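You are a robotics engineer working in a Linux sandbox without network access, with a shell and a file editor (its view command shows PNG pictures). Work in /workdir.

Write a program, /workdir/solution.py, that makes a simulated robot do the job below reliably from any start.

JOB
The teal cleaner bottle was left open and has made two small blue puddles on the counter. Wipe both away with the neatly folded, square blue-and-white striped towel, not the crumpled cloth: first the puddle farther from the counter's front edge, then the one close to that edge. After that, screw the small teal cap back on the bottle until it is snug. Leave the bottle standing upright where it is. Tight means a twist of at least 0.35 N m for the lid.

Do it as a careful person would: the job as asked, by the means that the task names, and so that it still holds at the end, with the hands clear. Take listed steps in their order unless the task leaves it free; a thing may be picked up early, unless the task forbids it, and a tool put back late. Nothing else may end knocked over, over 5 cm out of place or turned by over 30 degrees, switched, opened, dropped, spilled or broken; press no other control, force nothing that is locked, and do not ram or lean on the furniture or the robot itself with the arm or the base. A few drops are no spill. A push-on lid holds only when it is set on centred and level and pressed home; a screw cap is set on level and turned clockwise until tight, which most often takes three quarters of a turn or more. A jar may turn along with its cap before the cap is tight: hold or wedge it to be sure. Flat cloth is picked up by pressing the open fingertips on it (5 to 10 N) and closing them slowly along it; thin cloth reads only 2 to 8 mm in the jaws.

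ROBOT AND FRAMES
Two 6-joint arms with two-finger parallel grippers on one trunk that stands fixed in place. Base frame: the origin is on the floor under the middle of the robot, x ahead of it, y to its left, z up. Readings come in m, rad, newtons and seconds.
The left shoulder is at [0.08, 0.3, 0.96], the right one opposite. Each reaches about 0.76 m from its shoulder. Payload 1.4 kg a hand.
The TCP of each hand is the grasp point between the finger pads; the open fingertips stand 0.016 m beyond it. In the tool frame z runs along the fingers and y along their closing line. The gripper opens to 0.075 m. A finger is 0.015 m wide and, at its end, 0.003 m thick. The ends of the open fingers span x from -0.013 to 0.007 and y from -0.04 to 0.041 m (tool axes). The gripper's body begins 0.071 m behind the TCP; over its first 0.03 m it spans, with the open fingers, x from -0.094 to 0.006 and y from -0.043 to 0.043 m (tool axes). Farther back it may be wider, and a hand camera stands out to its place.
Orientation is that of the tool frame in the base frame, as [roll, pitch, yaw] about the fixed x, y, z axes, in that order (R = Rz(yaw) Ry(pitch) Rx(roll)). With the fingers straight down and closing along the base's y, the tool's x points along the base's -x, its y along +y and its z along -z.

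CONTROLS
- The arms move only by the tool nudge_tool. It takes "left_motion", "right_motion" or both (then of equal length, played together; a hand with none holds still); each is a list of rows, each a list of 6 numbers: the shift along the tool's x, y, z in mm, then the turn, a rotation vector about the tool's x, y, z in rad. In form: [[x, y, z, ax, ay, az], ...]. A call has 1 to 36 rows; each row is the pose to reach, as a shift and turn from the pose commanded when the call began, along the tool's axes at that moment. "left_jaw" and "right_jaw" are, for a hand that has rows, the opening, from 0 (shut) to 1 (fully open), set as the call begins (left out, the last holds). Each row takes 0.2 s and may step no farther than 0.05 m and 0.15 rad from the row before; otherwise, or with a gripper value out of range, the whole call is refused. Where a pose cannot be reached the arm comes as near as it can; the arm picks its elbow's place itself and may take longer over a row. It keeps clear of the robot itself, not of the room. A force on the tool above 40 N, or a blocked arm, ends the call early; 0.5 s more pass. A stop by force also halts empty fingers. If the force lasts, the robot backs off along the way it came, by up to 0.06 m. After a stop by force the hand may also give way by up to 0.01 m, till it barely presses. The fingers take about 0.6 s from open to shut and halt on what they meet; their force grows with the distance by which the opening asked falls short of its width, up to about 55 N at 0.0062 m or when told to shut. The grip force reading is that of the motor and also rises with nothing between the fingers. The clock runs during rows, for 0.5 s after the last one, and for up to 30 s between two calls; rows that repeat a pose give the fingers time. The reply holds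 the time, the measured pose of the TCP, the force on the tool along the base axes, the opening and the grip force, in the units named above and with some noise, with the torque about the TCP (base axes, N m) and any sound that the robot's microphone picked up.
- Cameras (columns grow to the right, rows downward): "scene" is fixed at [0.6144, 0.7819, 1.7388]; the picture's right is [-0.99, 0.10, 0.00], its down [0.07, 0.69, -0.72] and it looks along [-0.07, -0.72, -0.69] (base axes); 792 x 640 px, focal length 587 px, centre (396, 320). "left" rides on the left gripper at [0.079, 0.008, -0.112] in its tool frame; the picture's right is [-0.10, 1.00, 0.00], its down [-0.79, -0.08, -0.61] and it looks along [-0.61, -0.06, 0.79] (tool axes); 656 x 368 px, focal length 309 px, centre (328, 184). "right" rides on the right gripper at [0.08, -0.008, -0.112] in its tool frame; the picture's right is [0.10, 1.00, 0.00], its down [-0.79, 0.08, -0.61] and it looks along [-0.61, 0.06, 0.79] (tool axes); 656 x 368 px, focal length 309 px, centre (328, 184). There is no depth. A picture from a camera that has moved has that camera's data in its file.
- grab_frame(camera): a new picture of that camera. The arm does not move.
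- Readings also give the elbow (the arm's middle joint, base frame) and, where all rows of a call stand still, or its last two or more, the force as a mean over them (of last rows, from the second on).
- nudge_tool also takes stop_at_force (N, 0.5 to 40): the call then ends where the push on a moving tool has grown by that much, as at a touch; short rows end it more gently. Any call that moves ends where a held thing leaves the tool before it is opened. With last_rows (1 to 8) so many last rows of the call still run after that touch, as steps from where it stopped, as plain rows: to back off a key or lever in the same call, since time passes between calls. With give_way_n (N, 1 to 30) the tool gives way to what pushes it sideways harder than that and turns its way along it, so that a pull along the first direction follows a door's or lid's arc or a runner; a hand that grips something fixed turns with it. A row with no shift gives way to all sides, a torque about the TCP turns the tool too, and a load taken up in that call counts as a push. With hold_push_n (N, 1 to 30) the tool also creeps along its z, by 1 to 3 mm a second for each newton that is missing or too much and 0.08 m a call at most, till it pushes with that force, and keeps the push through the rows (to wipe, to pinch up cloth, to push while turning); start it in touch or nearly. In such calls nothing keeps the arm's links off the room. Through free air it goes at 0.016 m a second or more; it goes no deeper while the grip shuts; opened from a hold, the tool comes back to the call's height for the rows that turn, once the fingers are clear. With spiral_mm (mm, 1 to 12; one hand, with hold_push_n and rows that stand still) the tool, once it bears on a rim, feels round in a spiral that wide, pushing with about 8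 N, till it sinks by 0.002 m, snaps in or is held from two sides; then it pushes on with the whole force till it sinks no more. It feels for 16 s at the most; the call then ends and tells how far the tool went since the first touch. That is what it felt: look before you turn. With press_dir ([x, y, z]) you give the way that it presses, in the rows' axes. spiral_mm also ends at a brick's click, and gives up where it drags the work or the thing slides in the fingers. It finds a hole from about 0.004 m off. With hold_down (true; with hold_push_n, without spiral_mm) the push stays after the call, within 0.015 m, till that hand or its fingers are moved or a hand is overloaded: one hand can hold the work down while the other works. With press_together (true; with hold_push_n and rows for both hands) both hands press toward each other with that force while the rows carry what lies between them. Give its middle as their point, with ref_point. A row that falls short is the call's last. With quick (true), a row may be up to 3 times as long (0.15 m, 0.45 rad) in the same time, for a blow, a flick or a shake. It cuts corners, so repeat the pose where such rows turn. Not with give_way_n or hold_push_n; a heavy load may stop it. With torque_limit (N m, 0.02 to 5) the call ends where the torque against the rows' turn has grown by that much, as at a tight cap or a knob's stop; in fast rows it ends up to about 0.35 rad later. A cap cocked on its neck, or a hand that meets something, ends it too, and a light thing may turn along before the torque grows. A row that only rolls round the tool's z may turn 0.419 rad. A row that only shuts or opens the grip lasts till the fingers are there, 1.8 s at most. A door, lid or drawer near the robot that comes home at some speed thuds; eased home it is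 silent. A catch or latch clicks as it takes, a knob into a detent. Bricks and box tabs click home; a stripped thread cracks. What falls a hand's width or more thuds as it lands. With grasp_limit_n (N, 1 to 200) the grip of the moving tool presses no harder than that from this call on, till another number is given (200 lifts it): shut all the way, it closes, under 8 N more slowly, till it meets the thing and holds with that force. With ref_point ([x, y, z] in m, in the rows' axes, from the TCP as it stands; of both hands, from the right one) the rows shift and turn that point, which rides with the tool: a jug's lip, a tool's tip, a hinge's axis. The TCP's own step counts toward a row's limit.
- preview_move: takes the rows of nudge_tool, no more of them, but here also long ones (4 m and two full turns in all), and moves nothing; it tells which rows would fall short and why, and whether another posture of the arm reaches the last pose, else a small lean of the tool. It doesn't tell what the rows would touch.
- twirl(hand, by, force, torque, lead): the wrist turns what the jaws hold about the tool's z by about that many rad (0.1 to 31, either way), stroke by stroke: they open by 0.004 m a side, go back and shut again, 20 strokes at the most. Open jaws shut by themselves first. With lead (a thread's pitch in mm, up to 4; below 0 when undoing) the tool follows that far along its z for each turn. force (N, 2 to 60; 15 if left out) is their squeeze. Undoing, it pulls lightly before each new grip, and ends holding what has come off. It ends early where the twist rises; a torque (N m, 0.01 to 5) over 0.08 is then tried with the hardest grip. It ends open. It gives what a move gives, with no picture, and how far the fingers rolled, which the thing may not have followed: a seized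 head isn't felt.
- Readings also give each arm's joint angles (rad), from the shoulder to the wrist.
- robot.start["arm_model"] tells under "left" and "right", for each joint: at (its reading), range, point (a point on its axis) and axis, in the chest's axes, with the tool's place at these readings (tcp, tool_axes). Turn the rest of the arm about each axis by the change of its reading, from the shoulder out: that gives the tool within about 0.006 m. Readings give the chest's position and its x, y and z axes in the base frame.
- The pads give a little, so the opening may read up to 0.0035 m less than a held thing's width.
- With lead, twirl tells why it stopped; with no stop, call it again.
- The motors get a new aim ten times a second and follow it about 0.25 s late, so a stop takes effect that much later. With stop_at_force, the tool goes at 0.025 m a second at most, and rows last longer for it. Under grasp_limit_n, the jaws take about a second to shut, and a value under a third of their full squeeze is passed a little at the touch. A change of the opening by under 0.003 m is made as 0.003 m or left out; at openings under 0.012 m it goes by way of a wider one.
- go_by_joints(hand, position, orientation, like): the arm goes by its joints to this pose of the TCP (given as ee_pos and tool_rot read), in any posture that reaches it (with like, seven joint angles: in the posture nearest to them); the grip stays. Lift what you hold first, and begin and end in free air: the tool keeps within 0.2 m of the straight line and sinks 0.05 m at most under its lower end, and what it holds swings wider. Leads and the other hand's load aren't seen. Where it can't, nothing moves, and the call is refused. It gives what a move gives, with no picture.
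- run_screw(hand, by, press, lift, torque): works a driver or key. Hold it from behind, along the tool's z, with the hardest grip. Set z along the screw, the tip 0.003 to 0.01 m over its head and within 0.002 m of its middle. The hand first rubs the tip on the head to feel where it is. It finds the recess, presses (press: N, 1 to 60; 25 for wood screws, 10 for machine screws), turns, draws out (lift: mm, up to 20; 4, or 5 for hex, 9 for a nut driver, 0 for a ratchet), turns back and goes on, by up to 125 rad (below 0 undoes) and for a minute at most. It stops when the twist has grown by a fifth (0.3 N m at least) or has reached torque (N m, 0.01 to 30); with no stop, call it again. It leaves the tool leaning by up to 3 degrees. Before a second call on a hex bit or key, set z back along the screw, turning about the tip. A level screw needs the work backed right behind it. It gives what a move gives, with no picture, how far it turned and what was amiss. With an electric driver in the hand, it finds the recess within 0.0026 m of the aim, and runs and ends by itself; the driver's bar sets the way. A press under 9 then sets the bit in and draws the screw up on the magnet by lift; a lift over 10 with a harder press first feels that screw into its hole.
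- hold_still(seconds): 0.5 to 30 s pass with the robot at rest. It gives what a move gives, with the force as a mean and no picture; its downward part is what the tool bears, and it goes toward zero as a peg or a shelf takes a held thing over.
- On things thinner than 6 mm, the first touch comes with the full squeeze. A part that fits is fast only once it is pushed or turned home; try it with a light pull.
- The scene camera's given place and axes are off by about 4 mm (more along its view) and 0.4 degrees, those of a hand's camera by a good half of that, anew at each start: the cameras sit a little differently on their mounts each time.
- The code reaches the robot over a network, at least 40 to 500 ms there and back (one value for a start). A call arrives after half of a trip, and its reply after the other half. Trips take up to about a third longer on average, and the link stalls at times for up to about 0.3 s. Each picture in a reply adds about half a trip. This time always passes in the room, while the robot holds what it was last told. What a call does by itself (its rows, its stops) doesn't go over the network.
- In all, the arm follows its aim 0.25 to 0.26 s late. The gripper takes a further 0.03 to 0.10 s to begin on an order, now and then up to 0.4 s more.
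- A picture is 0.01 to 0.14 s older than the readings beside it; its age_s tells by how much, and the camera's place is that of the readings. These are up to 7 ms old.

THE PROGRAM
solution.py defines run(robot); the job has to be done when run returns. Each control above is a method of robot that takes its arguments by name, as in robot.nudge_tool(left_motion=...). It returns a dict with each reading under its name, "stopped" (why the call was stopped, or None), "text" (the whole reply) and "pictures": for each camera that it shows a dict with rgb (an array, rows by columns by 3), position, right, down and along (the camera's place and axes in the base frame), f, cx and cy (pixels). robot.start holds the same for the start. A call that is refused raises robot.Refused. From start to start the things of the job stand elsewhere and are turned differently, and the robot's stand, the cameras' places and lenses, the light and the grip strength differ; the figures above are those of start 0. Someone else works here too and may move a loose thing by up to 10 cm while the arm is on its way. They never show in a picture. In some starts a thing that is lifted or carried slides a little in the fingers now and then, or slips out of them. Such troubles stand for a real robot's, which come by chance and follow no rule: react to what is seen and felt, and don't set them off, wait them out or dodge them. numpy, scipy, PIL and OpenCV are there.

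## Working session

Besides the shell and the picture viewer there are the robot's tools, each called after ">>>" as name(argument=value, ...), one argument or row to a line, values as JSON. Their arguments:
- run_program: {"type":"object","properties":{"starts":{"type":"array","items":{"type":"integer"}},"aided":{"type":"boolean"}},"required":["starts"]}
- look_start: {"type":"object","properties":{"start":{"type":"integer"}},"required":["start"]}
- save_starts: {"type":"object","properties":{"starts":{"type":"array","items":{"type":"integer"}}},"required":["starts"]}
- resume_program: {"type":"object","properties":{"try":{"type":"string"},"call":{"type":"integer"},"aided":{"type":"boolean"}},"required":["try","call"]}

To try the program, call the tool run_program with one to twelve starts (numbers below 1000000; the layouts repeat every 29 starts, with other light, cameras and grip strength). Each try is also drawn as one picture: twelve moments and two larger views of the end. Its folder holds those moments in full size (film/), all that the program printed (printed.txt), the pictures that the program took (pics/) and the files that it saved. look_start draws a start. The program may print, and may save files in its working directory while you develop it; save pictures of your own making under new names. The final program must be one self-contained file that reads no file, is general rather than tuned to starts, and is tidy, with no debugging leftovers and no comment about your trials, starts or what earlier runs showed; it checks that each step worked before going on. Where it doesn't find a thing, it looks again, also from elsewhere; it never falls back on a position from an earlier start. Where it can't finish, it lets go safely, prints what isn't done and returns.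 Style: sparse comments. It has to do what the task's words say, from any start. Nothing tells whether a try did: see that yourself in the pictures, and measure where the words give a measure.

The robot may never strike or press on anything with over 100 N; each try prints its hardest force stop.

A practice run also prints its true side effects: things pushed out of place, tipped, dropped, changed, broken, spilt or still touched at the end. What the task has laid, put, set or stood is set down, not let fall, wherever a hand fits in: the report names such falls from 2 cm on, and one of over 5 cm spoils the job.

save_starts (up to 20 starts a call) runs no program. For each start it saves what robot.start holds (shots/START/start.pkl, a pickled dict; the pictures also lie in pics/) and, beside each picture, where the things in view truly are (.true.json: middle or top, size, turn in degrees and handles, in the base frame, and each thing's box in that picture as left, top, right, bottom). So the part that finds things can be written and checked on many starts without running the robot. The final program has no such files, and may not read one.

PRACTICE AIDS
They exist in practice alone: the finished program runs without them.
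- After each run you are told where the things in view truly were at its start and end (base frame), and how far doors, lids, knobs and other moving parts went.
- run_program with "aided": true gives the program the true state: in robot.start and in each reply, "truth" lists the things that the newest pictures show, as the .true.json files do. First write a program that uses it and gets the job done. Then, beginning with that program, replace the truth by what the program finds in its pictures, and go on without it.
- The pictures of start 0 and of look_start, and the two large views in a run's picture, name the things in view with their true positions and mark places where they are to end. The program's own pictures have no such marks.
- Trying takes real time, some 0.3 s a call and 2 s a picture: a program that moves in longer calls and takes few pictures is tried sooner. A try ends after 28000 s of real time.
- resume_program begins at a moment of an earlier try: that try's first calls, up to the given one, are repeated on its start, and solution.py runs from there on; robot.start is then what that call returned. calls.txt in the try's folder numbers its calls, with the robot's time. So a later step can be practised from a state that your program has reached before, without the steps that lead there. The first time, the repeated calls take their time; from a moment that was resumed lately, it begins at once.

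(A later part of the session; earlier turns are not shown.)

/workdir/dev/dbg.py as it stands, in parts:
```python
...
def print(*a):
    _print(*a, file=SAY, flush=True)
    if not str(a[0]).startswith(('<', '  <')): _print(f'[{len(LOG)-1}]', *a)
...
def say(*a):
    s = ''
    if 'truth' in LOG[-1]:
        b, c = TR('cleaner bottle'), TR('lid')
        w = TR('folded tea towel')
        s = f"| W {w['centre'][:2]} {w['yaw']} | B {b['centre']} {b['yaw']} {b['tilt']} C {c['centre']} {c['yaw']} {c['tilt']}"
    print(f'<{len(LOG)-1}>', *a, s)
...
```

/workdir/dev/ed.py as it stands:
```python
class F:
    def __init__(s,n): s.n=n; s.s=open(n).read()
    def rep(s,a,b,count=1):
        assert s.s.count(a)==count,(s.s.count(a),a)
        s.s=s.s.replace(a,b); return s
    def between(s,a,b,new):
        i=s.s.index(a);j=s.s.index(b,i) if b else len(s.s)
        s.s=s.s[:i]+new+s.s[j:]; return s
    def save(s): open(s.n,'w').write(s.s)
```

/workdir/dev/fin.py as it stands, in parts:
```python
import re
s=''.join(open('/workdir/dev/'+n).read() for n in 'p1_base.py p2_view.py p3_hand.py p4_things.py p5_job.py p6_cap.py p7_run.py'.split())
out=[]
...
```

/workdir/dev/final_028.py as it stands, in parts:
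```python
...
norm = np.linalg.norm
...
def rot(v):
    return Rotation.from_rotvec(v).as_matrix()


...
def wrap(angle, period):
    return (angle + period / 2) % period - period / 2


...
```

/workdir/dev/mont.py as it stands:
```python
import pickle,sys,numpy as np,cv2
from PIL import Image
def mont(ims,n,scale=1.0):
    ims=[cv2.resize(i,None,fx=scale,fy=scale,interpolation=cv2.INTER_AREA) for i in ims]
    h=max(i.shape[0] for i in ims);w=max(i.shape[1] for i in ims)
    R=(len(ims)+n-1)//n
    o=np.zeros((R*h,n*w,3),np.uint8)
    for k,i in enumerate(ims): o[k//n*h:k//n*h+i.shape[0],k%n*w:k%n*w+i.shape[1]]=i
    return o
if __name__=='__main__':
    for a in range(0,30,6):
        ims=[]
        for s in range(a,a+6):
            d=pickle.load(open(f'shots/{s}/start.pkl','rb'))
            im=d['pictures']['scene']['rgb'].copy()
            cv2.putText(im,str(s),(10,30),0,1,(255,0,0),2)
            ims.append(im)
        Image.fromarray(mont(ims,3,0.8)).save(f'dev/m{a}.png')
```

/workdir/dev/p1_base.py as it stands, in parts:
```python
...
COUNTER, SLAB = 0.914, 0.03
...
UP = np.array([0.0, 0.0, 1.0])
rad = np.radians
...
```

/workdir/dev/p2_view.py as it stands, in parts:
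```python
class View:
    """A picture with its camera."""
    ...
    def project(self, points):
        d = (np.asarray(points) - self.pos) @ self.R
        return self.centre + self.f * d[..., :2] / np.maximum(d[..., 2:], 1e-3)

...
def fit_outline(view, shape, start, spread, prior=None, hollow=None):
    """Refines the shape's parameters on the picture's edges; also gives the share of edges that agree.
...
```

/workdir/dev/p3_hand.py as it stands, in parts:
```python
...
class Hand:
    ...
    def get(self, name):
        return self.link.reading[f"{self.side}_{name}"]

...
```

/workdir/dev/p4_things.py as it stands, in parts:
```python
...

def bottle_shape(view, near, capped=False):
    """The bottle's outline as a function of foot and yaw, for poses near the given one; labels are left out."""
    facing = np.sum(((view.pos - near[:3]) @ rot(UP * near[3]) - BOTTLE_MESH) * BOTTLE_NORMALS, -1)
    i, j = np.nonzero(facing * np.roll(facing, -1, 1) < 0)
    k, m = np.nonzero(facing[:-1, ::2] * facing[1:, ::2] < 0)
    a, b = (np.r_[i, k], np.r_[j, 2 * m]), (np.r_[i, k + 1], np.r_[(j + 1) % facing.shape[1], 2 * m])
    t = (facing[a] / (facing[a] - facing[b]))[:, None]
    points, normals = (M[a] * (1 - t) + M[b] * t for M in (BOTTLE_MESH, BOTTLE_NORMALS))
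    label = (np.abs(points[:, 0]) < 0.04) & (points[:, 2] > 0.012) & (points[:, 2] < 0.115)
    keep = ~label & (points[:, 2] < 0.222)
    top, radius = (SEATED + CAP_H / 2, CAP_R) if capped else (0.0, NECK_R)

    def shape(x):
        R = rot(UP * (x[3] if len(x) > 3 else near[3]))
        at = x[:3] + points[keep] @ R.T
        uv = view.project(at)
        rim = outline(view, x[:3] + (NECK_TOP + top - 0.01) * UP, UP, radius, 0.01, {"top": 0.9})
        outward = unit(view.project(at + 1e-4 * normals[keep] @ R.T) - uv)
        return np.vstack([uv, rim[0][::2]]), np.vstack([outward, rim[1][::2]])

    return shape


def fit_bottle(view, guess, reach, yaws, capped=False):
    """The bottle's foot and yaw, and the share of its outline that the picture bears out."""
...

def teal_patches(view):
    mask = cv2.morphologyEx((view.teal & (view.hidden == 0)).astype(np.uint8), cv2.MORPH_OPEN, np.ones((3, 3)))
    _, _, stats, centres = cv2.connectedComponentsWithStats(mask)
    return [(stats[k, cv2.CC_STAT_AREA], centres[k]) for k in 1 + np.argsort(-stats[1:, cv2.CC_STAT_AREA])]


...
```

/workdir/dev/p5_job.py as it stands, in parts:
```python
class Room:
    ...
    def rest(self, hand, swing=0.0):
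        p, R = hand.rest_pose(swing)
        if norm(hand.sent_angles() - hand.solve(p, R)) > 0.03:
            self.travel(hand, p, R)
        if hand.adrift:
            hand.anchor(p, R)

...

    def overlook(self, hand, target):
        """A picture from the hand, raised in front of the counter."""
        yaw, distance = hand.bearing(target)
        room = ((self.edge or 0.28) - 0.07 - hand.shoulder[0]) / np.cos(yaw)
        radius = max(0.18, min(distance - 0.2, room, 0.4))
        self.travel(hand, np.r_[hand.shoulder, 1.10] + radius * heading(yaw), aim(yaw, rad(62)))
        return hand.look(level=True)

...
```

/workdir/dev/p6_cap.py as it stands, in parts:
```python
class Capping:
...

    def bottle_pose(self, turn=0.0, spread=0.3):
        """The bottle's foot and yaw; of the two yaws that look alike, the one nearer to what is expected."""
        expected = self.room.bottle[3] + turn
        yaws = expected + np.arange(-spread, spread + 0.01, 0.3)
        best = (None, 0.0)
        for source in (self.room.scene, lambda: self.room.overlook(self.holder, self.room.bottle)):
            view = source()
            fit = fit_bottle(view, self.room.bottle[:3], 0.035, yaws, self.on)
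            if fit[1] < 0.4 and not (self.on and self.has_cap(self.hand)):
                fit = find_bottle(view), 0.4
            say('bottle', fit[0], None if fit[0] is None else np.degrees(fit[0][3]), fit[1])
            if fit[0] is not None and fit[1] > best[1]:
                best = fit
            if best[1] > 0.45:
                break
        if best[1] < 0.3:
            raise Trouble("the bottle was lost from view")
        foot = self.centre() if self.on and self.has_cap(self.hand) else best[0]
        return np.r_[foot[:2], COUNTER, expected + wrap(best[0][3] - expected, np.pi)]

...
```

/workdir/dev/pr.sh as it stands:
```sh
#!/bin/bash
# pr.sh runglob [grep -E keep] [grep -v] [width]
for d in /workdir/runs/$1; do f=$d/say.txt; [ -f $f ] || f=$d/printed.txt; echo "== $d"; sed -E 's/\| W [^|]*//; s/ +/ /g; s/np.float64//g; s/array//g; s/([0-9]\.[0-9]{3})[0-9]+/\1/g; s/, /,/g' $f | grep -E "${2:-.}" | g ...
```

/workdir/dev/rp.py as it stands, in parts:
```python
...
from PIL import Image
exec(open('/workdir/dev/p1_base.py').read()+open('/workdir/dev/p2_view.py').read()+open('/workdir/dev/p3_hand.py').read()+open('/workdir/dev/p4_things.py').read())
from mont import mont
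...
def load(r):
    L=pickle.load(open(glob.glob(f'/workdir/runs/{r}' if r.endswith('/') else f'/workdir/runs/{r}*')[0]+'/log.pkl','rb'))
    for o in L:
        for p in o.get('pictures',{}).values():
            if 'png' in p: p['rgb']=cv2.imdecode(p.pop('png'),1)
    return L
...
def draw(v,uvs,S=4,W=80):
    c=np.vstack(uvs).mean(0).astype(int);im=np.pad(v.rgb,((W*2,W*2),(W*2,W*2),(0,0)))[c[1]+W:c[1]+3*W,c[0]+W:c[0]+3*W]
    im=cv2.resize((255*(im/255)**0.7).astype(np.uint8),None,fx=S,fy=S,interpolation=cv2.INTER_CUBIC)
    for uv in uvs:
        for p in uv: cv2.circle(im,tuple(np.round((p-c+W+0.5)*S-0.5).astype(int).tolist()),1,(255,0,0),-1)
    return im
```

```bash
cd /workdir/dev; ./pr.sh '029_start1979' 'back|bottle|Trouble|lifted|carry|regrip|rise|STOP|TEXT|left sees|into' '^$' 160 | tail -48; echo; ./pr.sh '020_start17' 'wet|puddles' '^$' 120 | head -5; grep -h "twist" ../runs/029_start*/say.txt >/dev/null; for d in ../runs/029_start*; do echo -n "$(basename $d) "; grep " twist " $d/say.txt | tail -1 | cut -d'|' -f1; done
```

```text
== /workdir/runs/029_start1979
<60> bottle now [ 0.553 -0.331 0.918 2.96 ] | B [0.557,-0.335,1.038] -9.0 0 C [0.55,-0.08,0.926] -90.0 0
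<75> bottle [ 0.555 -0.336 0.915 2.957] 169.446 0.643 | B [0.557,-0.335,1.038] -9.0 0 C [0.435,-0.316,1.191] -101.0 5
<99> bottle [ 0.555 -0.326 0.914 2.470] 141.555 0.688 | B [0.556,-0.324,1.038] -38.0 1 C [0.557,-0.323,1.156] -145.0 1
<103> regrip [ 0.554 -0.323 1.158] [ 0.555 -0.332 1.157] | B [0.555,-0.325,1.038] -38.0 0 C [0.555,-0.325,1.156] -145.0 0
<109> bottle [ 0.554 -0.319 0.917 2.030] 116.322 0.693 | B [0.555,-0.316,1.038] -63.0 0 C [0.556,-0.316,1.155] 127.0 0
<109> into reach (([-0.018,0.078,0. ]),(0.151)) | B [0.555,-0.316,1.038] -63.0 0 C [0.556,-0.316,1.155] 127.0 0
<117> lifted 4.5 9.994 1.006 | B [0.557,-0.316,1.047] -64.0 0 C [0.557,-0.316,1.164] 127.0 0
<119> carry 10.739 4.413 | B [0.558,-0.301,1.047] -62.0 0 C [0.557,-0.301,1.164] 128.0 0
<121> carry 9.458 4.390 | B [0.554,-0.284,1.045] -60.0 0 C [0.554,-0.284,1.163] 130.0 0
<123> carry 8.024 4.438 | B [0.551,-0.267,1.044] -58.0 0 C [0.551,-0.267,1.161] 132.0 0
<125> carry 6.179 4.579 | B [0.545,-0.253,1.042] -57.0 0 C [0.545,-0.253,1.16] 134.0 0
<127> carry 7.756 4.642 | B [0.542,-0.236,1.044] -55.0 0 C [0.542,-0.237,1.161] 136.0 0
<129> bottle [ 0.539 -0.238 0.914 2.176] 124.712 0.5 | B [0.541,-0.236,1.038] -55.0 0 C [0.541,-0.236,1.155] 136.0 0
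<133> regrip [ 0.539 -0.234 1.157] [ 0.535 -0.244 1.158] | B [0.541,-0.236,1.038] -55.0 0 C [0.541,-0.236,1.155] 136.0 0
<139> left sees [ 0.544 -0.236 0.914 2.202] 0.383 | B [0.542,-0.236,1.038] -55.0 1 C [0.543,-0.237,1.155] 136.0 1
<141> left sees [ 0.547 -0.236 0.916 2.192] 0.459 | B [0.542,-0.236,1.038] -55.0 1 C [0.543,-0.236,1.155] 136.0 1
<167> regrip [ 0.539 -0.236 1.157] [ 0.539 -0.234 1.157] | B [0.54,-0.238,1.038] -55.0 0 C [0.54,-0.238,1.155] 70.0 0
<189> regrip [ 0.538 -0.235 1.157] [ 0.539 -0.236 1.157] | B [0.539,-0.239,1.038] -56.0 0 C [0.539,-0.238,1.154] 4.0 0
<207> bottle [ 0.536 -0.241 0.911 2.110] 120.924 0.469 | B [0.538,-0.24,1.038] -59.0 1 C [0.538,-0.239,1.154] -16.0 1
<207> back [ 17.324 -96.176 0. ] 48.522 | B [0.538,-0.24,1.038] -59.0 1 C [0.538,-0.239,1.154] -16.0 1
<211> regrip [ 0.538 -0.247 1.156] [ 0.538 -0.235 1.157] | B [0.538,-0.241,1.038] -59.0 0 C [0.538,-0.241,1.154] -16.0 0
<225> lifted 4.5 9.112 1.000 | B [0.54,-0.241,1.045] -58.0 0 C [0.54,-0.241,1.161] -16.0 0
<227> carry 13.520 4.273 | B [0.546,-0.254,1.049] -48.0 1 C [0.545,-0.254,1.164] -6.0 1
<229> carry 12.081 4.119 | B [0.551,-0.273,1.047] -39.0 1 C [0.55,-0.274,1.163] 3.0 1
<231> carry 9.858 4.076 | B [0.55,-0.294,1.045] -29.0 1 C [0.55,-0.296,1.161] 13.0 1
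<233> carry 12.573 3.898 | B [0.553,-0.31,1.049] -19.0 1 C [0.552,-0.311,1.165] 23.0 1
<235> carry 10.443 3.826 | B [0.555,-0.329,1.047] -10.0 1 C [0.555,-0.331,1.163] 33.0 1
<237> bottle [ 0.555 -0.325 0.906 2.728] 156.357 0.512 | B [0.556,-0.33,1.039] -9.0 1 C [0.557,-0.332,1.154] 33.0 1
<237> back [-0.339 -0.405 0. ] 13.089 | B [0.556,-0.33,1.039] -9.0 1 C [0.557,-0.332,1.154] 33.0 1
<239> bottle [ 0.553 -0.328 0.912 2.876] 164.822 0.534 | B [0.555,-0.333,1.039] 2.0 2 C [0.557,-0.336,1.154] 44.0 2
<239> back [0.346 1.786 0. ] 4.623 | B [0.555,-0.333,1.039] 2.0 2 C [0.557,-0.336,1.154] 44.0 2
<244> bottle [ 0.548 -0.323 0.914 3.410] 195.382 0.504 | B [0.554,-0.33,1.038] 2.0 0 C [0.554,-0.33,1.154] 44.0 0
Trouble: the bottle is not back in its place.
<245> bottle [ 0.546 -0.320 0.902 3.661 ] 209.757 0.475 | B [0.554,-0.33,1.038] 2.0 0 C [0.554,-0.33,1.154] 44.0 0
<245> back [ 8.647 -12.266 0. ] -40.310 | B [0.554,-0.33,1.038] 2.0 0 C [0.554,-0.33,1.154] 44.0 0
<248> rise 18.000 | B [0.554,-0.33,1.038] 2.0 0 C [0.554,-0.33,1.154] 44.0 0
<250> rise 21.000 | B [0.554,-0.33,1.038] 2.0 0 C [0.554,-0.33,1.154] 44.0 0
<253> regrip [ 0.554 -0.331 1.157 ] [ 0.556 -0.332 1.156] | B [0.554,-0.33,1.038] 2.0 0 C [0.554,-0.33,1.154] 44.0 0
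<257> bottle [ 0.549 -0.331 0.916 2.475 ] 141.804 0.583 | B [0.55,-0.328,1.038] -38.0 1 C [0.551,-0.327,1.154] 4.0 1
<257> back [4.981 0.957 0. ] 27.641 | B [0.55,-0.328,1.038] -38.0 1 C [0.551,-0.327,1.154] 4.0 1
<259> bottle [ 0.553 -0.328 0.915 2.899] 166.123 0.420 | B [0.554,-0.326,1.038] -11.0 0 C [0.554,-0.326,1.154] 32.0 0
<261> bottle [ 0.560 -0.327 0.916 2.921] 167.405 0.550 | B [0.554,-0.326,1.038] -10.0 0 C [0.554,-0.326,1.154] 32.0 0
<261> back [ 0.013 -1.634 0. ] 2.040 | B [0.554,-0.326,1.038] -10.0 0 C [0.554,-0.326,1.154] 32.0 0
<267> bottle [ 0.554 -0.329 0.916 2.909 ] 166.671 0.615 | B [0.554,-0.325,1.038] -10.0 0 C [0.554,-0.325,1.154] 32.0 0

== /workdir/runs/020_start17
<7> puddles [([0.655,0.080]),([0.526,0.180])] | B [0.679,-0.218,1.038] -143.0 0 C [0.55,-0.13,0.926] -90.0 0
<14> wet 14.72 | B [0.679,-0.218,1.038] -143.0 0 C [0.55,-0.13,0.926] -90.0 0
<18> wet 13.120 | B [0.679,-0.218,1.038] -143.0 0 C [0.55,-0.13,0.926] -90.0 0
<22> wet 12.159 | B [0.679,-0.218,1.038] -143.0 0 C [0.55,-0.13,0.926] -90.0 0
029_start1979 <202>   twist 29 [0.75 0.54] 1.5 
029_start2903 <196>   twist 47 [0.72 0.54] 2.2 
029_start2904 <209>   twist 41 [0.72 0.55] 2.1 
029_start2905 <193>   twist 37 [0.78 0.52] 2.3 
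029_start2908 <222>   twist 35 [0.73 0.55] 2.3 
029_start2909 <218>   twist 12 [0.75 0.46] 2.7 
029_start2910 <167>   twist 37 [0.75 0.51] 1.9 
029_start2911 <194>   twist 19 [0.72 0.52] 1.2 
029_start2913 <194>   twist 9 [0.74 0.52] 1.7 
029_start2914 <200>   twist -3 [0.72 0.52] 1.3 
029_start2915 <185>   twist 51 [0.91 0.63] 2.7 
029_start2916 <183>   twist 35 [0.74 0.58] 1.7 
```

```bash
cd /workdir/dev; cat > t20.py <<'EOF'
from rp import *
L=load('029_start1979');ims=[]
def TR(i,n):
    for o in L[i::-1]:
        for x in o.get('truth',[]):
            if x['name']==n: return x
for i,x in ((237,[0.555,-0.325,0.906,2.728]),(239,[0.553,-0.328,0.912,2.876]),(244,[0.548,-0.323,0.914,3.410]),(245,[0.546,-0.320,0.902,3.661])):
    v=View(L[i]['pictures']['scene']);x=np.array(x);b=TR(i,'cleaner bottle');t=np.r_[b['centre'][:2],COUNTER,rad(b['yaw'])]
    y=t
    for _ in range(3): y,sh=fit_outline(v,bottle_shape(v,y,True),y,np.array([0.03,0.03,0.004,0.3]),prior=np.r_[y[:2],COUNTER,y[3]])
    print(i,t,y,sh)
    ims.append(np.vstack([draw(v,[bottle_shape(v,z,True)(z)[0]],S=3,W=70) for z in (x,y)]+[cv2.cvtColor(cv2.resize((v.tint*255).astype(np.uint8)[int(v.project(t[:3]+.1*UP)[1])-70:,int(v.project(t[:3]+.1*UP)[0])-70:][:140,:140],(420,420)),cv2.COLOR_GRAY2RGB)]))
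Image.fromarray(np.hstack(ims)).save('v.png')
EOF
python3 t20.py
```

```text
237 [ 0.556  -0.33    0.914  -0.1571] [ 0.5539 -0.3301  0.9075 -0.1786] 0.4563106796116505
239 [ 0.555  -0.333   0.914   0.0349] [ 0.5534 -0.3285  0.9129 -0.2669] 0.5227272727272727
244 [ 0.554  -0.33    0.914   0.0349] [ 0.5522 -0.3324  0.9107  0.0115] 0.5865384615384616
245 [ 0.554  -0.33    0.914   0.0349] [ 0.552  -0.3319  0.9095  0.0186] 0.5480769230769231
```

View /workdir/dev/v.png

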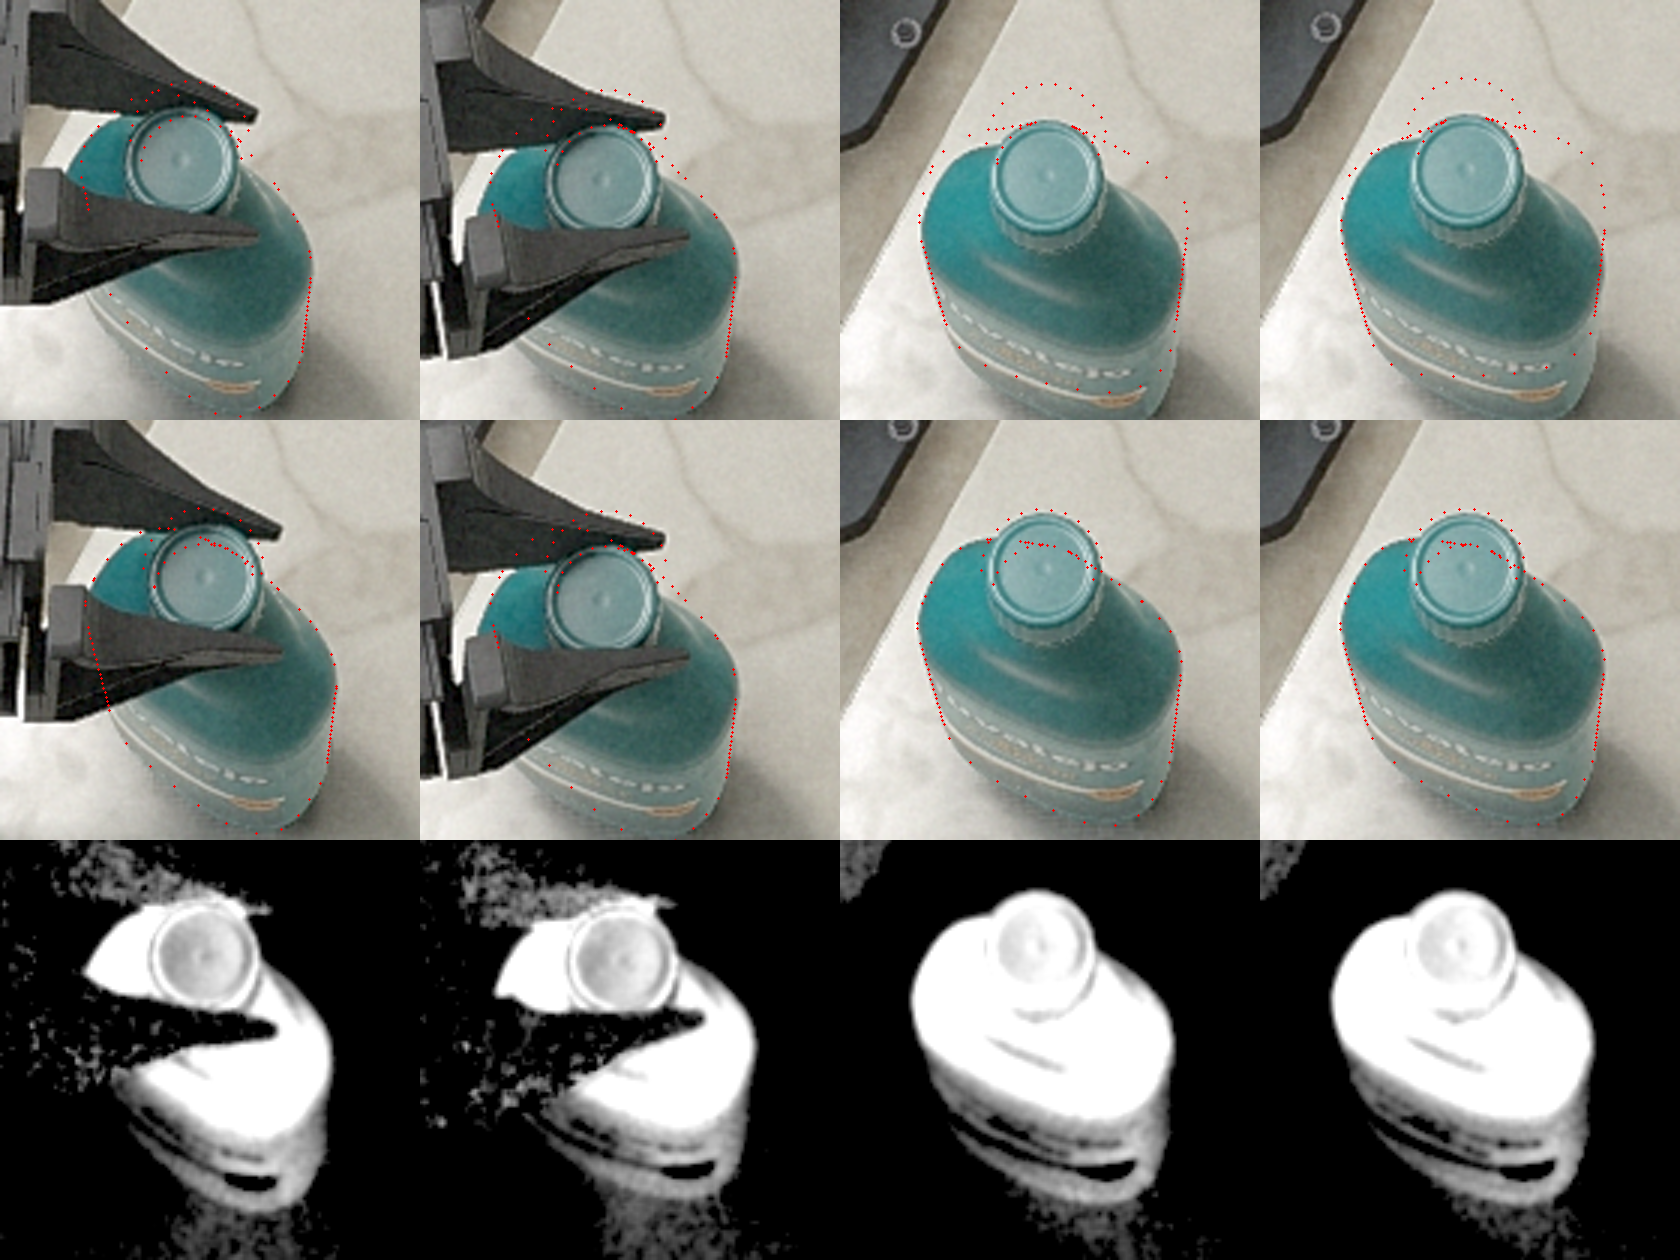

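```bash
cd /workdir/dev; cat > t21a.py <<'EOF'
import glob,pickle,re,numpy as np
S=[]
for d in sorted(glob.glob('/workdir/runs/02[1-9]_*')):
    try: ls=open(d+'/say.txt').read().split('\n');L=pickle.load(open(d+'/log.pkl','rb'))
    except: continue
    got=[]
    for l in ls:
        m=re.match(r'<(\d+)> bottle (\[|None)',l)
        if not m: continue
        n=int(m.group(1));p=L[n].get('pictures',{}).get('scene')
        if p is None: continue
        f=lambda s:np.array(re.findall(r'-?\d+\.?\d*',s),float)
        B=f(l.split('| B')[1]);C=f(l.split(' C ')[1])
        got.append((d.split('/')[-1],n,p,B[:4],bool(1.14<C[2]<1.165 and np.linalg.norm(C[:2]-B[:2])<.01)))
    S+=got if '1979' in d else got[:7]
pickle.dump(S,open('bottles.pkl','wb'));print(len(S))
EOF
python3 t21a.py
cat > t21.py <<'EOF'
from rp import *
import sys
src=open('p4_things.py').read()
exec(src[:src.index('def teal_patches')] if sys.argv[1]=='new' else open('final_028.py').read()[open('final_028.py').read().index('def bottle_shape'):open('final_028.py').read().index('def teal_patches')])
rng=np.random.default_rng(0);R=[]
for name,n,p,B,cap in pickle.load(open('bottles.pkl','rb')):
    p=dict(p);p['rgb']=cv2.imdecode(p['png'],1);v=View(p)
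    x,sh=fit_bottle(v,np.r_[B[:2]+rng.normal(0,.005,2),COUNTER],0.035,rad(B[3])+rng.uniform(-.15,.15)+np.arange(-.6,.61,.3),cap)
    R.append((name,n,sh,np.nan if x is None else np.degrees(wrap(x[3]-rad(B[3]),np.pi)),np.nan if x is None else norm(x[:2]-B[:2])*1e3))
pickle.dump(R,open(f'/tmp/bot_{sys.argv[1]}.pkl','wb'))
EOF
cat > /tmp/e.py <<'EOF'
from ed import F
(F('p4_things.py')
.rep('''    keep = ~label & (points[:, 2] < 0.222)
''','''    keep = np.flatnonzero(~label & (points[:, 2] < 0.222))
    cells = view.project(near[:3] + points[keep] @ rot(UP * near[3]).T) * norm(view.pos - near[:3]) / view.f // 0.006
    keep = keep[np.unique(cells, axis=0, return_index=True)[1]]  # evenly spread, however steep the view
''').save())
EOF
PYTHONPATH=. python3 /tmp/e.py; export OMP_NUM_THREADS=1 OPENBLAS_NUM_THREADS=1; (python3 t21.py old &  python3 t21.py new; wait); cat > t21c.py <<'EOF'
import pickle,numpy as np
o,n=(pickle.load(open(f'/tmp/bot_{k}.pkl','rb')) for k in('old','new'))
for R in(o,n):
    a=np.array([r[2:] for r in R]);print('share',np.percentile(a[:,0],[0,5,25,50,75]).round(2),'yaw',np.nanpercentile(abs(a[:,1]),[50,90,97,100]).round(1),'pos',np.nanpercentile(a[:,2],[50,90,97,100]).round(1),'none',np.isnan(a[:,1]).sum(), 'below.45',(a[:,0]<.45).sum())
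for a,b in zip(o,n):
    if not(abs(a[3])<7 and abs(b[3])<7): print(a[:2],np.round(a[2:],2),np.round(b[2:],2))
EOF
python3 t21c.py
```

```text
331
share [0.   0.35 0.56 0.68 0.78] yaw [ 1.3  4.7 19.1 41.7] pos [ 9.7 18.  23.2 41.7] none 1 below.45 34
share [0.   0.41 0.6  0.71 0.82] yaw [ 1.3  3.7  7.7 35.6] pos [ 9.3 17.5 20.5 24.6] none 1 below.45 22
('021_start23', 241) [  0.32 -21.24   4.37] [ 0.65 -0.11  5.08]
('021_start25', 118) [ 0.45  8.15 28.15] [ 0.48 -1.63  7.03]
('021_start26', 254) [  0.33 -29.79   5.9 ] [ 0.39  4.08 23.58]
('021_start27', 181) [0.62 5.62 8.5 ] [0.6  7.51 8.78]
('021_start27', 274) [0.13 5.39 8.36] [  0.16 -32.06   5.57]
('021_start27', 319) [ 0.44 -9.36 17.23] [ 0.45 -3.48 15.36]
('023_start28', 238) [  0.22 -26.56  21.22] [ 0.16 35.58  4.19]
('023_start32', 212) [  0.28 -19.75   9.14] [ 0.27 29.85  5.29]
('023_start33', 98) [ 0.42  7.54 24.14] [ 0.48 -2.16  2.22]
('023_start34', 181) [  0.34 -41.74  25.31] [  0.32 -13.95  10.09]
('023_start38', 566) [ 0.37 10.04 14.2 ] [ 0.33 19.37 12.89]
('027_start12', 216) [ 0.61  8.12 20.95] [ 0.66  7.56 21.04]
('027_start29', 202) [ 0.36 14.94 41.69] [  0.35 -17.25  11.21]
('027_start62', 260) [ 0.38 20.23 37.92] [ 0.46 -1.61  6.59]
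('027_start84', 264) [  0.31 -12.68   7.26] [ 0.48 -2.77  7.  ]
('029_start1979', 207) [ 0.4   8.56 13.6 ] [0.49 4.04 2.14]
('029_start1979', 237) [  0.49 -15.58   2.  ] [ 0.53 -1.52  2.16]
('029_start1979', 239) [  0.55 -17.21   4.68] [0.51 2.45 2.63]
('029_start2903', 201) [ 0. nan nan] [ 0. nan nan]
('029_start2904', 258) [  0.36 -19.02  27.91] [ 0.43  1.06 15.67]
('029_start2905', 210) [ 0.68  4.02 23.01] [  0.44 -11.54  16.37]
('029_start2908', 258) [  0.09 -28.69  29.64] [ 0.16 20.43  9.57]
('029_start2911', 87) [ 0.57 20.99  9.63] [0.59 0.89 8.85]
('029_start2911', 199) [ 0.35 -9.11  9.91] [0.51 8.52 4.92]
('029_start2913', 199) [  0.31 -27.34  20.12] [ 0.51  1.74 11.04]
('029_start2914', 240) [ 0.27 29.3  21.16] [ 0.23 19.41  1.45]
```

```bash
cd /workdir/dev; export OMP_NUM_THREADS=1 OPENBLAS_NUM_THREADS=1; (python3 t15.py $(seq 0 49) > /tmp/a.txt & python3 t15.py $(seq 50 99) > /tmp/b.txt; wait); grep -h vis /tmp/a.txt /tmp/b.txt; python3 - <<'EOF'
import glob,re,numpy as np
for d in sorted(glob.glob('/workdir/runs/02[1-9]_*')):
    try: ls=open(d+'/say.txt').read().split('\n')
    except: continue
    f=lambda s:np.array(re.findall(r'-?\d+\.?\d*',s),float)
    groups=[];last=-9
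    for k,l in enumerate(ls):
        m=re.match(r'<(\d+)> bottle (\[|None)',l)
        if not m: continue
        a=f(l.split('bottle')[1].split('|')[0]);B=f(l.split('| B')[1])
        e=(round((a[-2]-B[3]+90)%180-90),round(a[-1],2)) if len(a)>3 else (None,0)
        if k==last+1 and groups[-1][-1][1]<=.45 and len(groups[-1])==1: groups[-1].append(e)
        else: groups.append([e])
        last=k
    bad=[g for g in groups if len(g)>1 or abs(g[0][0] or 0)>8]
    if bad: print(d.split('/')[-1],[[(x,float(y)) for x,y in g] for g in bad])
EOF
```

```text
12 [0, 1] vis [1.0, 1.0] stray 23 edge -16 bottle [-8.  8.  6.] towel [-10.  20.] cap [-13.  17.] sat 984
84 [1, 0] vis [1.0, 1.0] stray 0 edge -1 bottle [-3. -7. -0.] towel [ -2. -26.] cap [-2. -9.] sat 71
87 [1] vis [1.0, 1.0] stray 0 edge 8 bottle [ 3. 12. -2.] towel [8. 2.] cap [7. 9.] sat 1453
021_start23 [[(9, 0.45), (-6, 0.6)], [(9, 0.48)]]
021_start24 [[(2, 0.45), (1, 0.62)], [(-1, 0.39), (-5, 0.66)]]
021_start25 [[(9, 0.45), (2, 0.62)], [(9, 0.57)]]
021_start26 [[(2, 0.32), (16, 0.6)], [(2, 0.44), (1, 0.63)], [(-30, 0.33), (-1, 0.57)]]
021_start27 [[(-14, 0.18), (6, 0.63)], [(-7, 0.42), (0, 0.69)]]
021_start6 [[(0, 0.42), (2, 0.77)]]
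022_start26 [[(-1, 0.37), (0, 0.59)]]
022_start28 [[(-2, 0.37), (-3, 0.58)], [(-4, 0.2), (1, 0.7)]]
022_start6 [[(0, 0.32), (-1, 0.56)], [(0, 0.42), (1, 0.75)]]
023_start28 [[(1, 0.31), (1, 0.63)], [(None, 0.0), (-1, 0.66)]]
023_start32 [[(-3, 0.41), (1, 0.52)], [(-12, 0.25), (0, 0.52)]]
023_start33 [[(-9, 0.43), (6, 0.54)]]
023_start34 [[(-67, 0.42), (2, 0.66)]]
023_start36 [[(-46, 0.12), (0, 0.56)]]
023_start38 [[(3, 0.38), (4, 0.51)]]
027_start29 [[(3, 0.44), (1, 0.53)], [(-23, 0.37), (-2, 0.72)]]
027_start38 [[(8, 0.33), (-3, 0.62)], [(1, 0.41), (0, 0.62)]]
027_start62 [[(21, 0.44), (2, 0.57)]]
027_start84 [[(4, 0.37), (3, 0.58)], [(-4, 0.32), (4, 0.54)], [(12, 0.4), (1, 0.6)]]
029_start1979 [[(-15, 0.51)], [(-17, 0.53)], [(13, 0.5)], [(28, 0.48)], [(-3, 0.42), (-3, 0.55)]]
029_start2903 [[(None, 0.0), (7, 0.55)]]
029_start2904 [[(2, 0.33), (7, 0.6)], [(3, 0.35), (2, 0.62)]]
029_start2908 [[(4, 0.25), (0, 0.42)], [(-26, 0.12), (-1, 0.59)]]
029_start2910 [[(6, 0.27), (1, 0.54)], [(-39, 0.22), (1, 0.52)]]
029_start2911 [[(-27, 0.46)], [(8, 0.36), (5, 0.61)]]
029_start2913 [[(2, 0.44), (1, 0.52)]]
029_start2914 [[(-1, 0.44), (-2, 0.57)], [(-51, 0.23), (-3, 0.67)]]
029_start2916 [[(0, 0.43), (2, 0.44)], [(2, 0.35), (-2, 0.51)]]
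```

```bash
cd /workdir/dev; cat > /tmp/e.py <<'EOF'
from ed import F
(F('p5_job.py')
.rep('def overlook(self, hand, target):','def overlook(self, hand, target, apart=0.2):')
.rep('min(distance - 0.2, room, 0.4)','min(distance - apart, room, 0.4)').save())
(F('p6_cap.py')
.rep('''        for source in (self.room.scene, lambda: self.room.overlook(self.holder, self.room.bottle)):
''','''        for source in (self.room.scene, self.side_view):
''')
.rep('if best[1] > 0.45:','if best[1] > 0.54:')
.rep('''    def bottle_pose(''','''    def side_view(self):
        view = self.room.overlook(self.holder, self.room.bottle, apart=0.33)
        self.room.rest(self.holder)
        return view

    def bottle_pose(''').save())
EOF
PYTHONPATH=. python3 /tmp/e.py; ./mk.sh p4_things.py p5_job.py p6_cap.py p7_run.py noskip.py dbg.py
```

```text
(no output)
```

>>> run_program(
  starts=[1979,87,2902,2918,2920,2921,2924,2926,2927,2928,2929,2935],
  aided=true,
)

```text
start 1979: the program ran to its end; ended at 348 s after 238 calls; force stops 0; side effects: none; picture: runs/030_start1979/film.png
truly, at the start (base frame, m): folded tea towel middle [0.68, 0.3, 0.922], turned -90.0 degrees; cleaner bottle middle [0.557, -0.335, 1.038], turned -9.0 degrees; lid middle [0.55, -0.08, 0.926], turned -90.0 degrees; utensil drawer middle [0.688, 0.228, 0.727], slid to 0.0 (shut 0.0, open 0.42); dish cloth middle [0.702, 0.532, 0.927], its own corners [[0.622, 0.569, 0.915], [0.635, 0.51, 0.916], [0.769, 0.43, 0.915], [0.778, 0.639, 0.915]], 53% lying open; towel drawer middle [0.687, -0.44, 0.725], slid to 0.0 (shut 0.0, open 0.42)
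truly, at the end (base frame, m): folded tea towel middle [0.686, 0.288, 0.922], turned -95.0 degrees; cleaner bottle middle [0.553, -0.33, 1.038], turned -11.0 degrees; lid middle [0.553, -0.33, 1.154], turned 39.0 degrees
truly, parts that move: utensil drawer slides from 0 (shut) to 420 (open) mm: 0 at the start, 0 to 0 on the way, 0 at the end; towel drawer slides from 0 (shut) to 420 (open) mm: 0 at the start, 0 to 0 on the way, 0 at the end
[238] Both puddles are wiped and the cap is tight.

start 87: the program ran to its end; ended at 332 s after 232 calls; force stops 0; side effects: none; picture: runs/030_start87/film.png
truly, at the start (base frame, m): folded tea towel middle [0.68, 0.35, 0.922], turned -90.0 degrees; cleaner bottle middle [0.537, -0.099, 1.038], turned 0.0 degrees; lid middle [0.55, -0.03, 0.926], turned -90.0 degrees; utensil drawer middle [0.688, 0.278, 0.727], slid to 0.0 (shut 0.0, open 0.42); towel drawer middle [0.687, -0.39, 0.725], slid to 0.0 (shut 0.0, open 0.42); dish cloth middle [0.702, 0.582, 0.927], its own corners [[0.622, 0.619, 0.915], [0.635, 0.56, 0.916], [0.769, 0.48, 0.915], [0.778, 0.689, 0.915]], 53% lying open
truly, at the end (base frame, m): folded tea towel middle [0.687, 0.347, 0.922], turned -98.0 degrees; cleaner bottle middle [0.536, -0.105, 1.038], turned -4.0 degrees; lid middle [0.536, -0.105, 1.154], turned 81.0 degrees
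truly, parts that move: utensil drawer slides from 0 (shut) to 420 (open) mm: 0 at the start, 0 to 0 on the way, 0 at the end; towel drawer slides from 0 (shut) to 420 (open) mm: 0 at the start, 0 to 0 on the way, 0 at the end
[232] Both puddles are wiped and the cap is tight.

start 2902: the program ran to its end; ended at 1147 s after 562 calls; force stops 0; side effects: dish cloth was pushed out of place; picture: runs/030_start2902/film.png
truly, at the start (base frame, m): folded tea towel middle [0.68, 0.3, 0.922], turned -90.0 degrees; cleaner bottle middle [0.543, -0.16, 1.038], turned -169.0 degrees; lid middle [0.55, -0.08, 0.926], turned -90.0 degrees; utensil drawer middle [0.688, 0.228, 0.727], slid to 0.0 (shut 0.0, open 0.42); towel drawer middle [0.687, -0.44, 0.725], slid to 0.0 (shut 0.0, open 0.42); dish cloth middle [0.702, 0.532, 0.927], its own corners [[0.622, 0.569, 0.915], [0.635, 0.51, 0.916], [0.769, 0.43, 0.915], [0.778, 0.639, 0.915]], 53% lying open; mug middle [0.805, -0.38, 0.961], turned -120.0 degrees
truly, at the end (base frame, m): folded tea towel middle [0.677, 0.294, 0.922], turned -78.0 degrees; cleaner bottle middle [0.543, -0.16, 1.038], turned -169.0 degrees; lid middle [0.55, -0.08, 0.926], turned -90.0 degrees
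truly, parts that move: utensil drawer slides from 0 (shut) to 420 (open) mm: 0 at the start, 0 to 0 on the way, 0 at the end; towel drawer slides from 0 (shut) to 420 (open) mm: 0 at the start, 0 to 0 on the way, 0 at the end
[158] Trouble: a puddle still shows.
[292] Trouble: a puddle still shows.
[426] Trouble: a puddle still shows.
[560] Trouble: a puddle still shows.
[562] Not done: wiping the near puddle, screwing the cap tight.

start 2918: the program ran to its end; ended at 430 s after 271 calls; force stops 0; side effects: none; picture: runs/030_start2918/film.png
truly, at the start (base frame, m): folded tea towel middle [0.68, 0.3, 0.922], turned -90.0 degrees; cleaner bottle middle [0.606, -0.223, 1.038], turned -103.0 degrees; lid middle [0.55, -0.08, 0.926], turned -90.0 degrees; utensil drawer middle [0.688, 0.228, 0.727], slid to 0.0 (shut 0.0, open 0.42); towel drawer middle [0.687, -0.44, 0.725], slid to 0.0 (shut 0.0, open 0.42); dish cloth middle [0.702, 0.532, 0.927], its own corners [[0.622, 0.569, 0.915], [0.635, 0.51, 0.916], [0.769, 0.43, 0.915], [0.778, 0.639, 0.915]], 53% lying open
truly, at the end (base frame, m): folded tea towel middle [0.683, 0.283, 0.922], turned -98.0 degrees; cleaner bottle middle [0.593, -0.221, 1.038], turned -104.0 degrees; lid middle [0.593, -0.221, 1.154], turned 42.0 degrees
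truly, parts that move: utensil drawer slides from 0 (shut) to 420 (open) mm: 0 at the start, 0 to 0 on the way, 0 at the end; towel drawer slides from 0 (shut) to 420 (open) mm: 0 at the start, 0 to 0 on the way, 0 at the end
[271] Both puddles are wiped and the cap is tight.

start 2920: the program ran to its end; ended at 330 s after 227 calls; force stops 0; side effects: none; picture: runs/030_start2920/film.png
truly, at the start (base frame, m): folded tea towel middle [0.68, 0.2, 0.922], turned -90.0 degrees; cleaner bottle middle [0.587, -0.272, 1.038], turned 175.0 degrees; lid middle [0.55, -0.18, 0.926], turned -90.0 degrees; dish cloth middle [0.702, 0.432, 0.927], its own corners [[0.622, 0.469, 0.915], [0.635, 0.41, 0.916], [0.769, 0.33, 0.915], [0.778, 0.539, 0.915]], 53% lying open; utensil drawer middle [0.688, 0.128, 0.727], slid to 0.0 (shut 0.0, open 0.42)
truly, at the end (base frame, m): folded tea towel middle [0.684, 0.186, 0.922], turned -97.0 degrees; cleaner bottle middle [0.577, -0.265, 1.038], turned 175.0 degrees; lid middle [0.577, -0.265, 1.154], turned 59.0 degrees
truly, parts that move: utensil drawer slides from 0 (shut) to 420 (open) mm: 0 at the start, 0 to 0 on the way, 0 at the end; towel drawer slides from 0 (shut) to 420 (open) mm: 0 at the start, 0 to 0 on the way, 0 at the end
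[227] Both puddles are wiped and the cap is tight.

start 2921: the program ran to its end; ended at 391 s after 279 calls; force stops 0; side effects: none; picture: runs/030_start2921/film.png
truly, at the start (base frame, m): folded tea towel middle [0.68, 0.3, 0.922], turned -90.0 degrees; cleaner bottle middle [0.624, -0.337, 1.038], turned 128.0 degrees; lid middle [0.55, -0.08, 0.926], turned -90.0 degrees; utensil drawer middle [0.688, 0.228, 0.727], slid to 0.0 (shut 0.0, open 0.42); towel drawer middle [0.687, -0.44, 0.725], slid to 0.0 (shut 0.0, open 0.42); dish cloth middle [0.702, 0.532, 0.927], its own corners [[0.622, 0.569, 0.915], [0.635, 0.51, 0.916], [0.769, 0.43, 0.915], [0.778, 0.639, 0.915]], 53% lying open; mug middle [0.805, -0.38, 0.961], turned -120.0 degrees
truly, at the end (base frame, m): folded tea towel middle [0.681, 0.286, 0.922], turned -94.0 degrees; cleaner bottle middle [0.616, -0.33, 1.038], turned 130.0 degrees; lid middle [0.616, -0.33, 1.154], turned 30.0 degrees
truly, parts that move: utensil drawer slides from 0 (shut) to 420 (open) mm: 0 at the start, 0 to 0 on the way, 0 at the end; towel drawer slides from 0 (shut) to 420 (open) mm: 0 at the start, 0 to 0 on the way, 0 at the end
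[279] Both puddles are wiped and the cap is tight.

start 2924: the program ran to its end; ended at 392 s after 250 calls; force stops 0; side effects: none; picture: runs/030_start2924/film.png
truly, at the start (base frame, m): folded tea towel middle [0.68, 0.3, 0.922], turned -90.0 degrees; cleaner bottle middle [0.615, -0.218, 1.038], turned -173.0 degrees; lid middle [0.55, -0.08, 0.926], turned -90.0 degrees; utensil drawer middle [0.688, 0.228, 0.727], slid to 0.0 (shut 0.0, open 0.42); towel drawer middle [0.687, -0.44, 0.725], slid to 0.0 (shut 0.0, open 0.42); dish cloth middle [0.702, 0.532, 0.927], its own corners [[0.622, 0.569, 0.915], [0.635, 0.51, 0.916], [0.769, 0.43, 0.915], [0.778, 0.639, 0.915]], 53% lying open; mug middle [0.805, -0.38, 0.961], turned -120.0 degrees
truly, at the end (base frame, m): folded tea towel middle [0.685, 0.286, 0.922], turned -94.0 degrees; cleaner bottle middle [0.611, -0.218, 1.038], turned -167.0 degrees; lid middle [0.611, -0.218, 1.154], turned 39.0 degrees
truly, parts that move: utensil drawer slides from 0 (shut) to 420 (open) mm: 0 at the start, 0 to 0 on the way, 0 at the end; towel drawer slides from 0 (shut) to 420 (open) mm: 0 at the start, 0 to 0 on the way, 0 at the end
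[250] Both puddles are wiped and the cap is tight.

start 2926: the program ran to its end; ended at 308 s after 237 calls; force stops 0; side effects: none; picture: runs/030_start2926/film.png
truly, at the start (base frame, m): folded tea towel middle [0.68, 0.3, 0.922], turned -90.0 degrees; cleaner bottle middle [0.646, -0.204, 1.038], turned -61.0 degrees; lid middle [0.55, -0.08, 0.926], turned -90.0 degrees; utensil drawer middle [0.688, 0.228, 0.727], slid to 0.0 (shut 0.0, open 0.42); towel drawer middle [0.687, -0.44, 0.725], slid to 0.0 (shut 0.0, open 0.42); dish cloth middle [0.702, 0.532, 0.927], its own corners [[0.622, 0.569, 0.915], [0.635, 0.51, 0.916], [0.769, 0.43, 0.915], [0.778, 0.639, 0.915]], 53% lying open; mug middle [0.805, -0.38, 0.961], turned -120.0 degrees
truly, at the end (base frame, m): folded tea towel middle [0.682, 0.285, 0.922], turned -93.0 degrees; cleaner bottle middle [0.643, -0.211, 1.038], turned -60.0 degrees; lid middle [0.643, -0.211, 1.154], turned 31.0 degrees
truly, parts that move: utensil drawer slides from 0 (shut) to 420 (open) mm: 0 at the start, 0 to 0 on the way, 0 at the end; towel drawer slides from 0 (shut) to 420 (open) mm: 0 at the start, 0 to 0 on the way, 0 at the end
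[237] Both puddles are wiped and the cap is tight.

start 2927: the program ran to its end; ended at 525 s after 286 calls; force stops 0; side effects: none; picture: runs/030_start2927/film.png
truly, at the start (base frame, m): folded tea towel middle [0.68, 0.3, 0.922], turned -90.0 degrees; cleaner bottle middle [0.648, -0.251, 1.038], turned 69.0 degrees; lid middle [0.55, -0.08, 0.926], turned -90.0 degrees; utensil drawer middle [0.688, 0.228, 0.727], slid to 0.0 (shut 0.0, open 0.42); towel drawer middle [0.687, -0.44, 0.725], slid to 0.0 (shut 0.0, open 0.42); dish cloth middle [0.702, 0.532, 0.927], its own corners [[0.622, 0.569, 0.915], [0.635, 0.51, 0.916], [0.769, 0.43, 0.915], [0.778, 0.639, 0.915]], 53% lying open; mug middle [0.805, -0.38, 0.961], turned -120.0 degrees
truly, at the end (base frame, m): folded tea towel middle [0.684, 0.285, 0.922], turned -102.0 degrees; cleaner bottle middle [0.64, -0.24, 1.038], turned 69.0 degrees; lid middle [0.64, -0.24, 1.154], turned 24.0 degrees
truly, parts that move: utensil drawer slides from 0 (shut) to 420 (open) mm: 0 at the start, 0 to 0 on the way, 0 at the end; towel drawer slides from 0 (shut) to 420 (open) mm: 0 at the start, 0 to 0 on the way, 0 at the end
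[136] Trouble: the bottle slipped while it was moved.
[286] Both puddles are wiped and the cap is tight.

start 2928: the program ran to its end; ended at 355 s after 230 calls; force stops 0; side effects: none; picture: runs/030_start2928/film.png
truly, at the start (base frame, m): folded tea towel middle [0.68, 0.35, 0.922], turned -90.0 degrees; cleaner bottle middle [0.644, -0.054, 1.038], turned -94.0 degrees; lid middle [0.55, -0.03, 0.926], turned -90.0 degrees; utensil drawer middle [0.688, 0.278, 0.727], slid to 0.0 (shut 0.0, open 0.42); towel drawer middle [0.687, -0.39, 0.725], slid to 0.0 (shut 0.0, open 0.42); dish cloth middle [0.702, 0.582, 0.927], its own corners [[0.622, 0.619, 0.915], [0.635, 0.56, 0.916], [0.769, 0.48, 0.915], [0.778, 0.689, 0.915]], 53% lying open
truly, at the end (base frame, m): folded tea towel middle [0.686, 0.346, 0.922], turned -101.0 degrees; cleaner bottle middle [0.625, -0.048, 1.038], turned -94.0 degrees
truly, parts that move: utensil drawer slides from 0 (shut) to 420 (open) mm: 0 at the start, 0 to 0 on the way, 0 at the end; towel drawer slides from 0 (shut) to 420 (open) mm: 0 at the start, 0 to 0 on the way, 0 at the end
[230] Both puddles are wiped and the cap is tight.

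start 2929: the program ran to its end; ended at 283 s after 204 calls; force stops 0; side effects: none; picture: runs/030_start2929/film.png
truly, at the start (base frame, m): folded tea towel middle [0.68, 0.35, 0.922], turned -90.0 degrees; cleaner bottle middle [0.537, -0.099, 1.038], turned 0.0 degrees; lid middle [0.55, -0.03, 0.926], turned -90.0 degrees; utensil drawer middle [0.688, 0.278, 0.727], slid to 0.0 (shut 0.0, open 0.42); towel drawer middle [0.687, -0.39, 0.725], slid to 0.0 (shut 0.0, open 0.42); dish cloth middle [0.702, 0.582, 0.927], its own corners [[0.622, 0.619, 0.915], [0.635, 0.56, 0.916], [0.769, 0.48, 0.915], [0.778, 0.689, 0.915]], 53% lying open; mug middle [0.805, -0.33, 0.961], turned -120.0 degrees
truly, at the end (base frame, m): folded tea towel middle [0.69, 0.357, 0.922], turned -89.0 degrees; cleaner bottle middle [0.523, -0.096, 1.038], turned 2.0 degrees; lid middle [0.523, -0.096, 1.154], turned 86.0 degrees
truly, parts that move: utensil drawer slides from 0 (shut) to 420 (open) mm: 0 at the start, 0 to 0 on the way, 0 at the end; towel drawer slides from 0 (shut) to 420 (open) mm: 0 at the start, 0 to 0 on the way, 0 at the end
[204] Both puddles are wiped and the cap is tight.

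start 2935: the program ran to its end; ended at 409 s after 287 calls; force stops 0; side effects: none; picture: runs/030_start2935/film.png
truly, at the start (base frame, m): folded tea towel middle [0.68, 0.3, 0.922], turned -90.0 degrees; cleaner bottle middle [0.694, -0.213, 1.038], turned 54.0 degrees; lid middle [0.55, -0.08, 0.926], turned -90.0 degrees; utensil drawer middle [0.688, 0.228, 0.727], slid to 0.0 (shut 0.0, open 0.42); towel drawer middle [0.687, -0.44, 0.725], slid to 0.0 (shut 0.0, open 0.42); dish cloth middle [0.702, 0.532, 0.927], its own corners [[0.622, 0.569, 0.915], [0.635, 0.51, 0.916], [0.769, 0.43, 0.915], [0.778, 0.639, 0.915]], 53% lying open; mug middle [0.805, -0.38, 0.961], turned -120.0 degrees
truly, at the end (base frame, m): folded tea towel middle [0.691, 0.285, 0.922], turned -103.0 degrees; cleaner bottle middle [0.683, -0.21, 1.038], turned 52.0 degrees
truly, parts that move: utensil drawer slides from 0 (shut) to 420 (open) mm: 0 at the start, 0 to 0 on the way, 0 at the end; towel drawer slides from 0 (shut) to 420 (open) mm: 0 at the start, 0 to 0 on the way, 0 at the end
[233] Trouble: the bottle slipped while it was moved.
[287] Both puddles are wiped and the cap is tight.
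```

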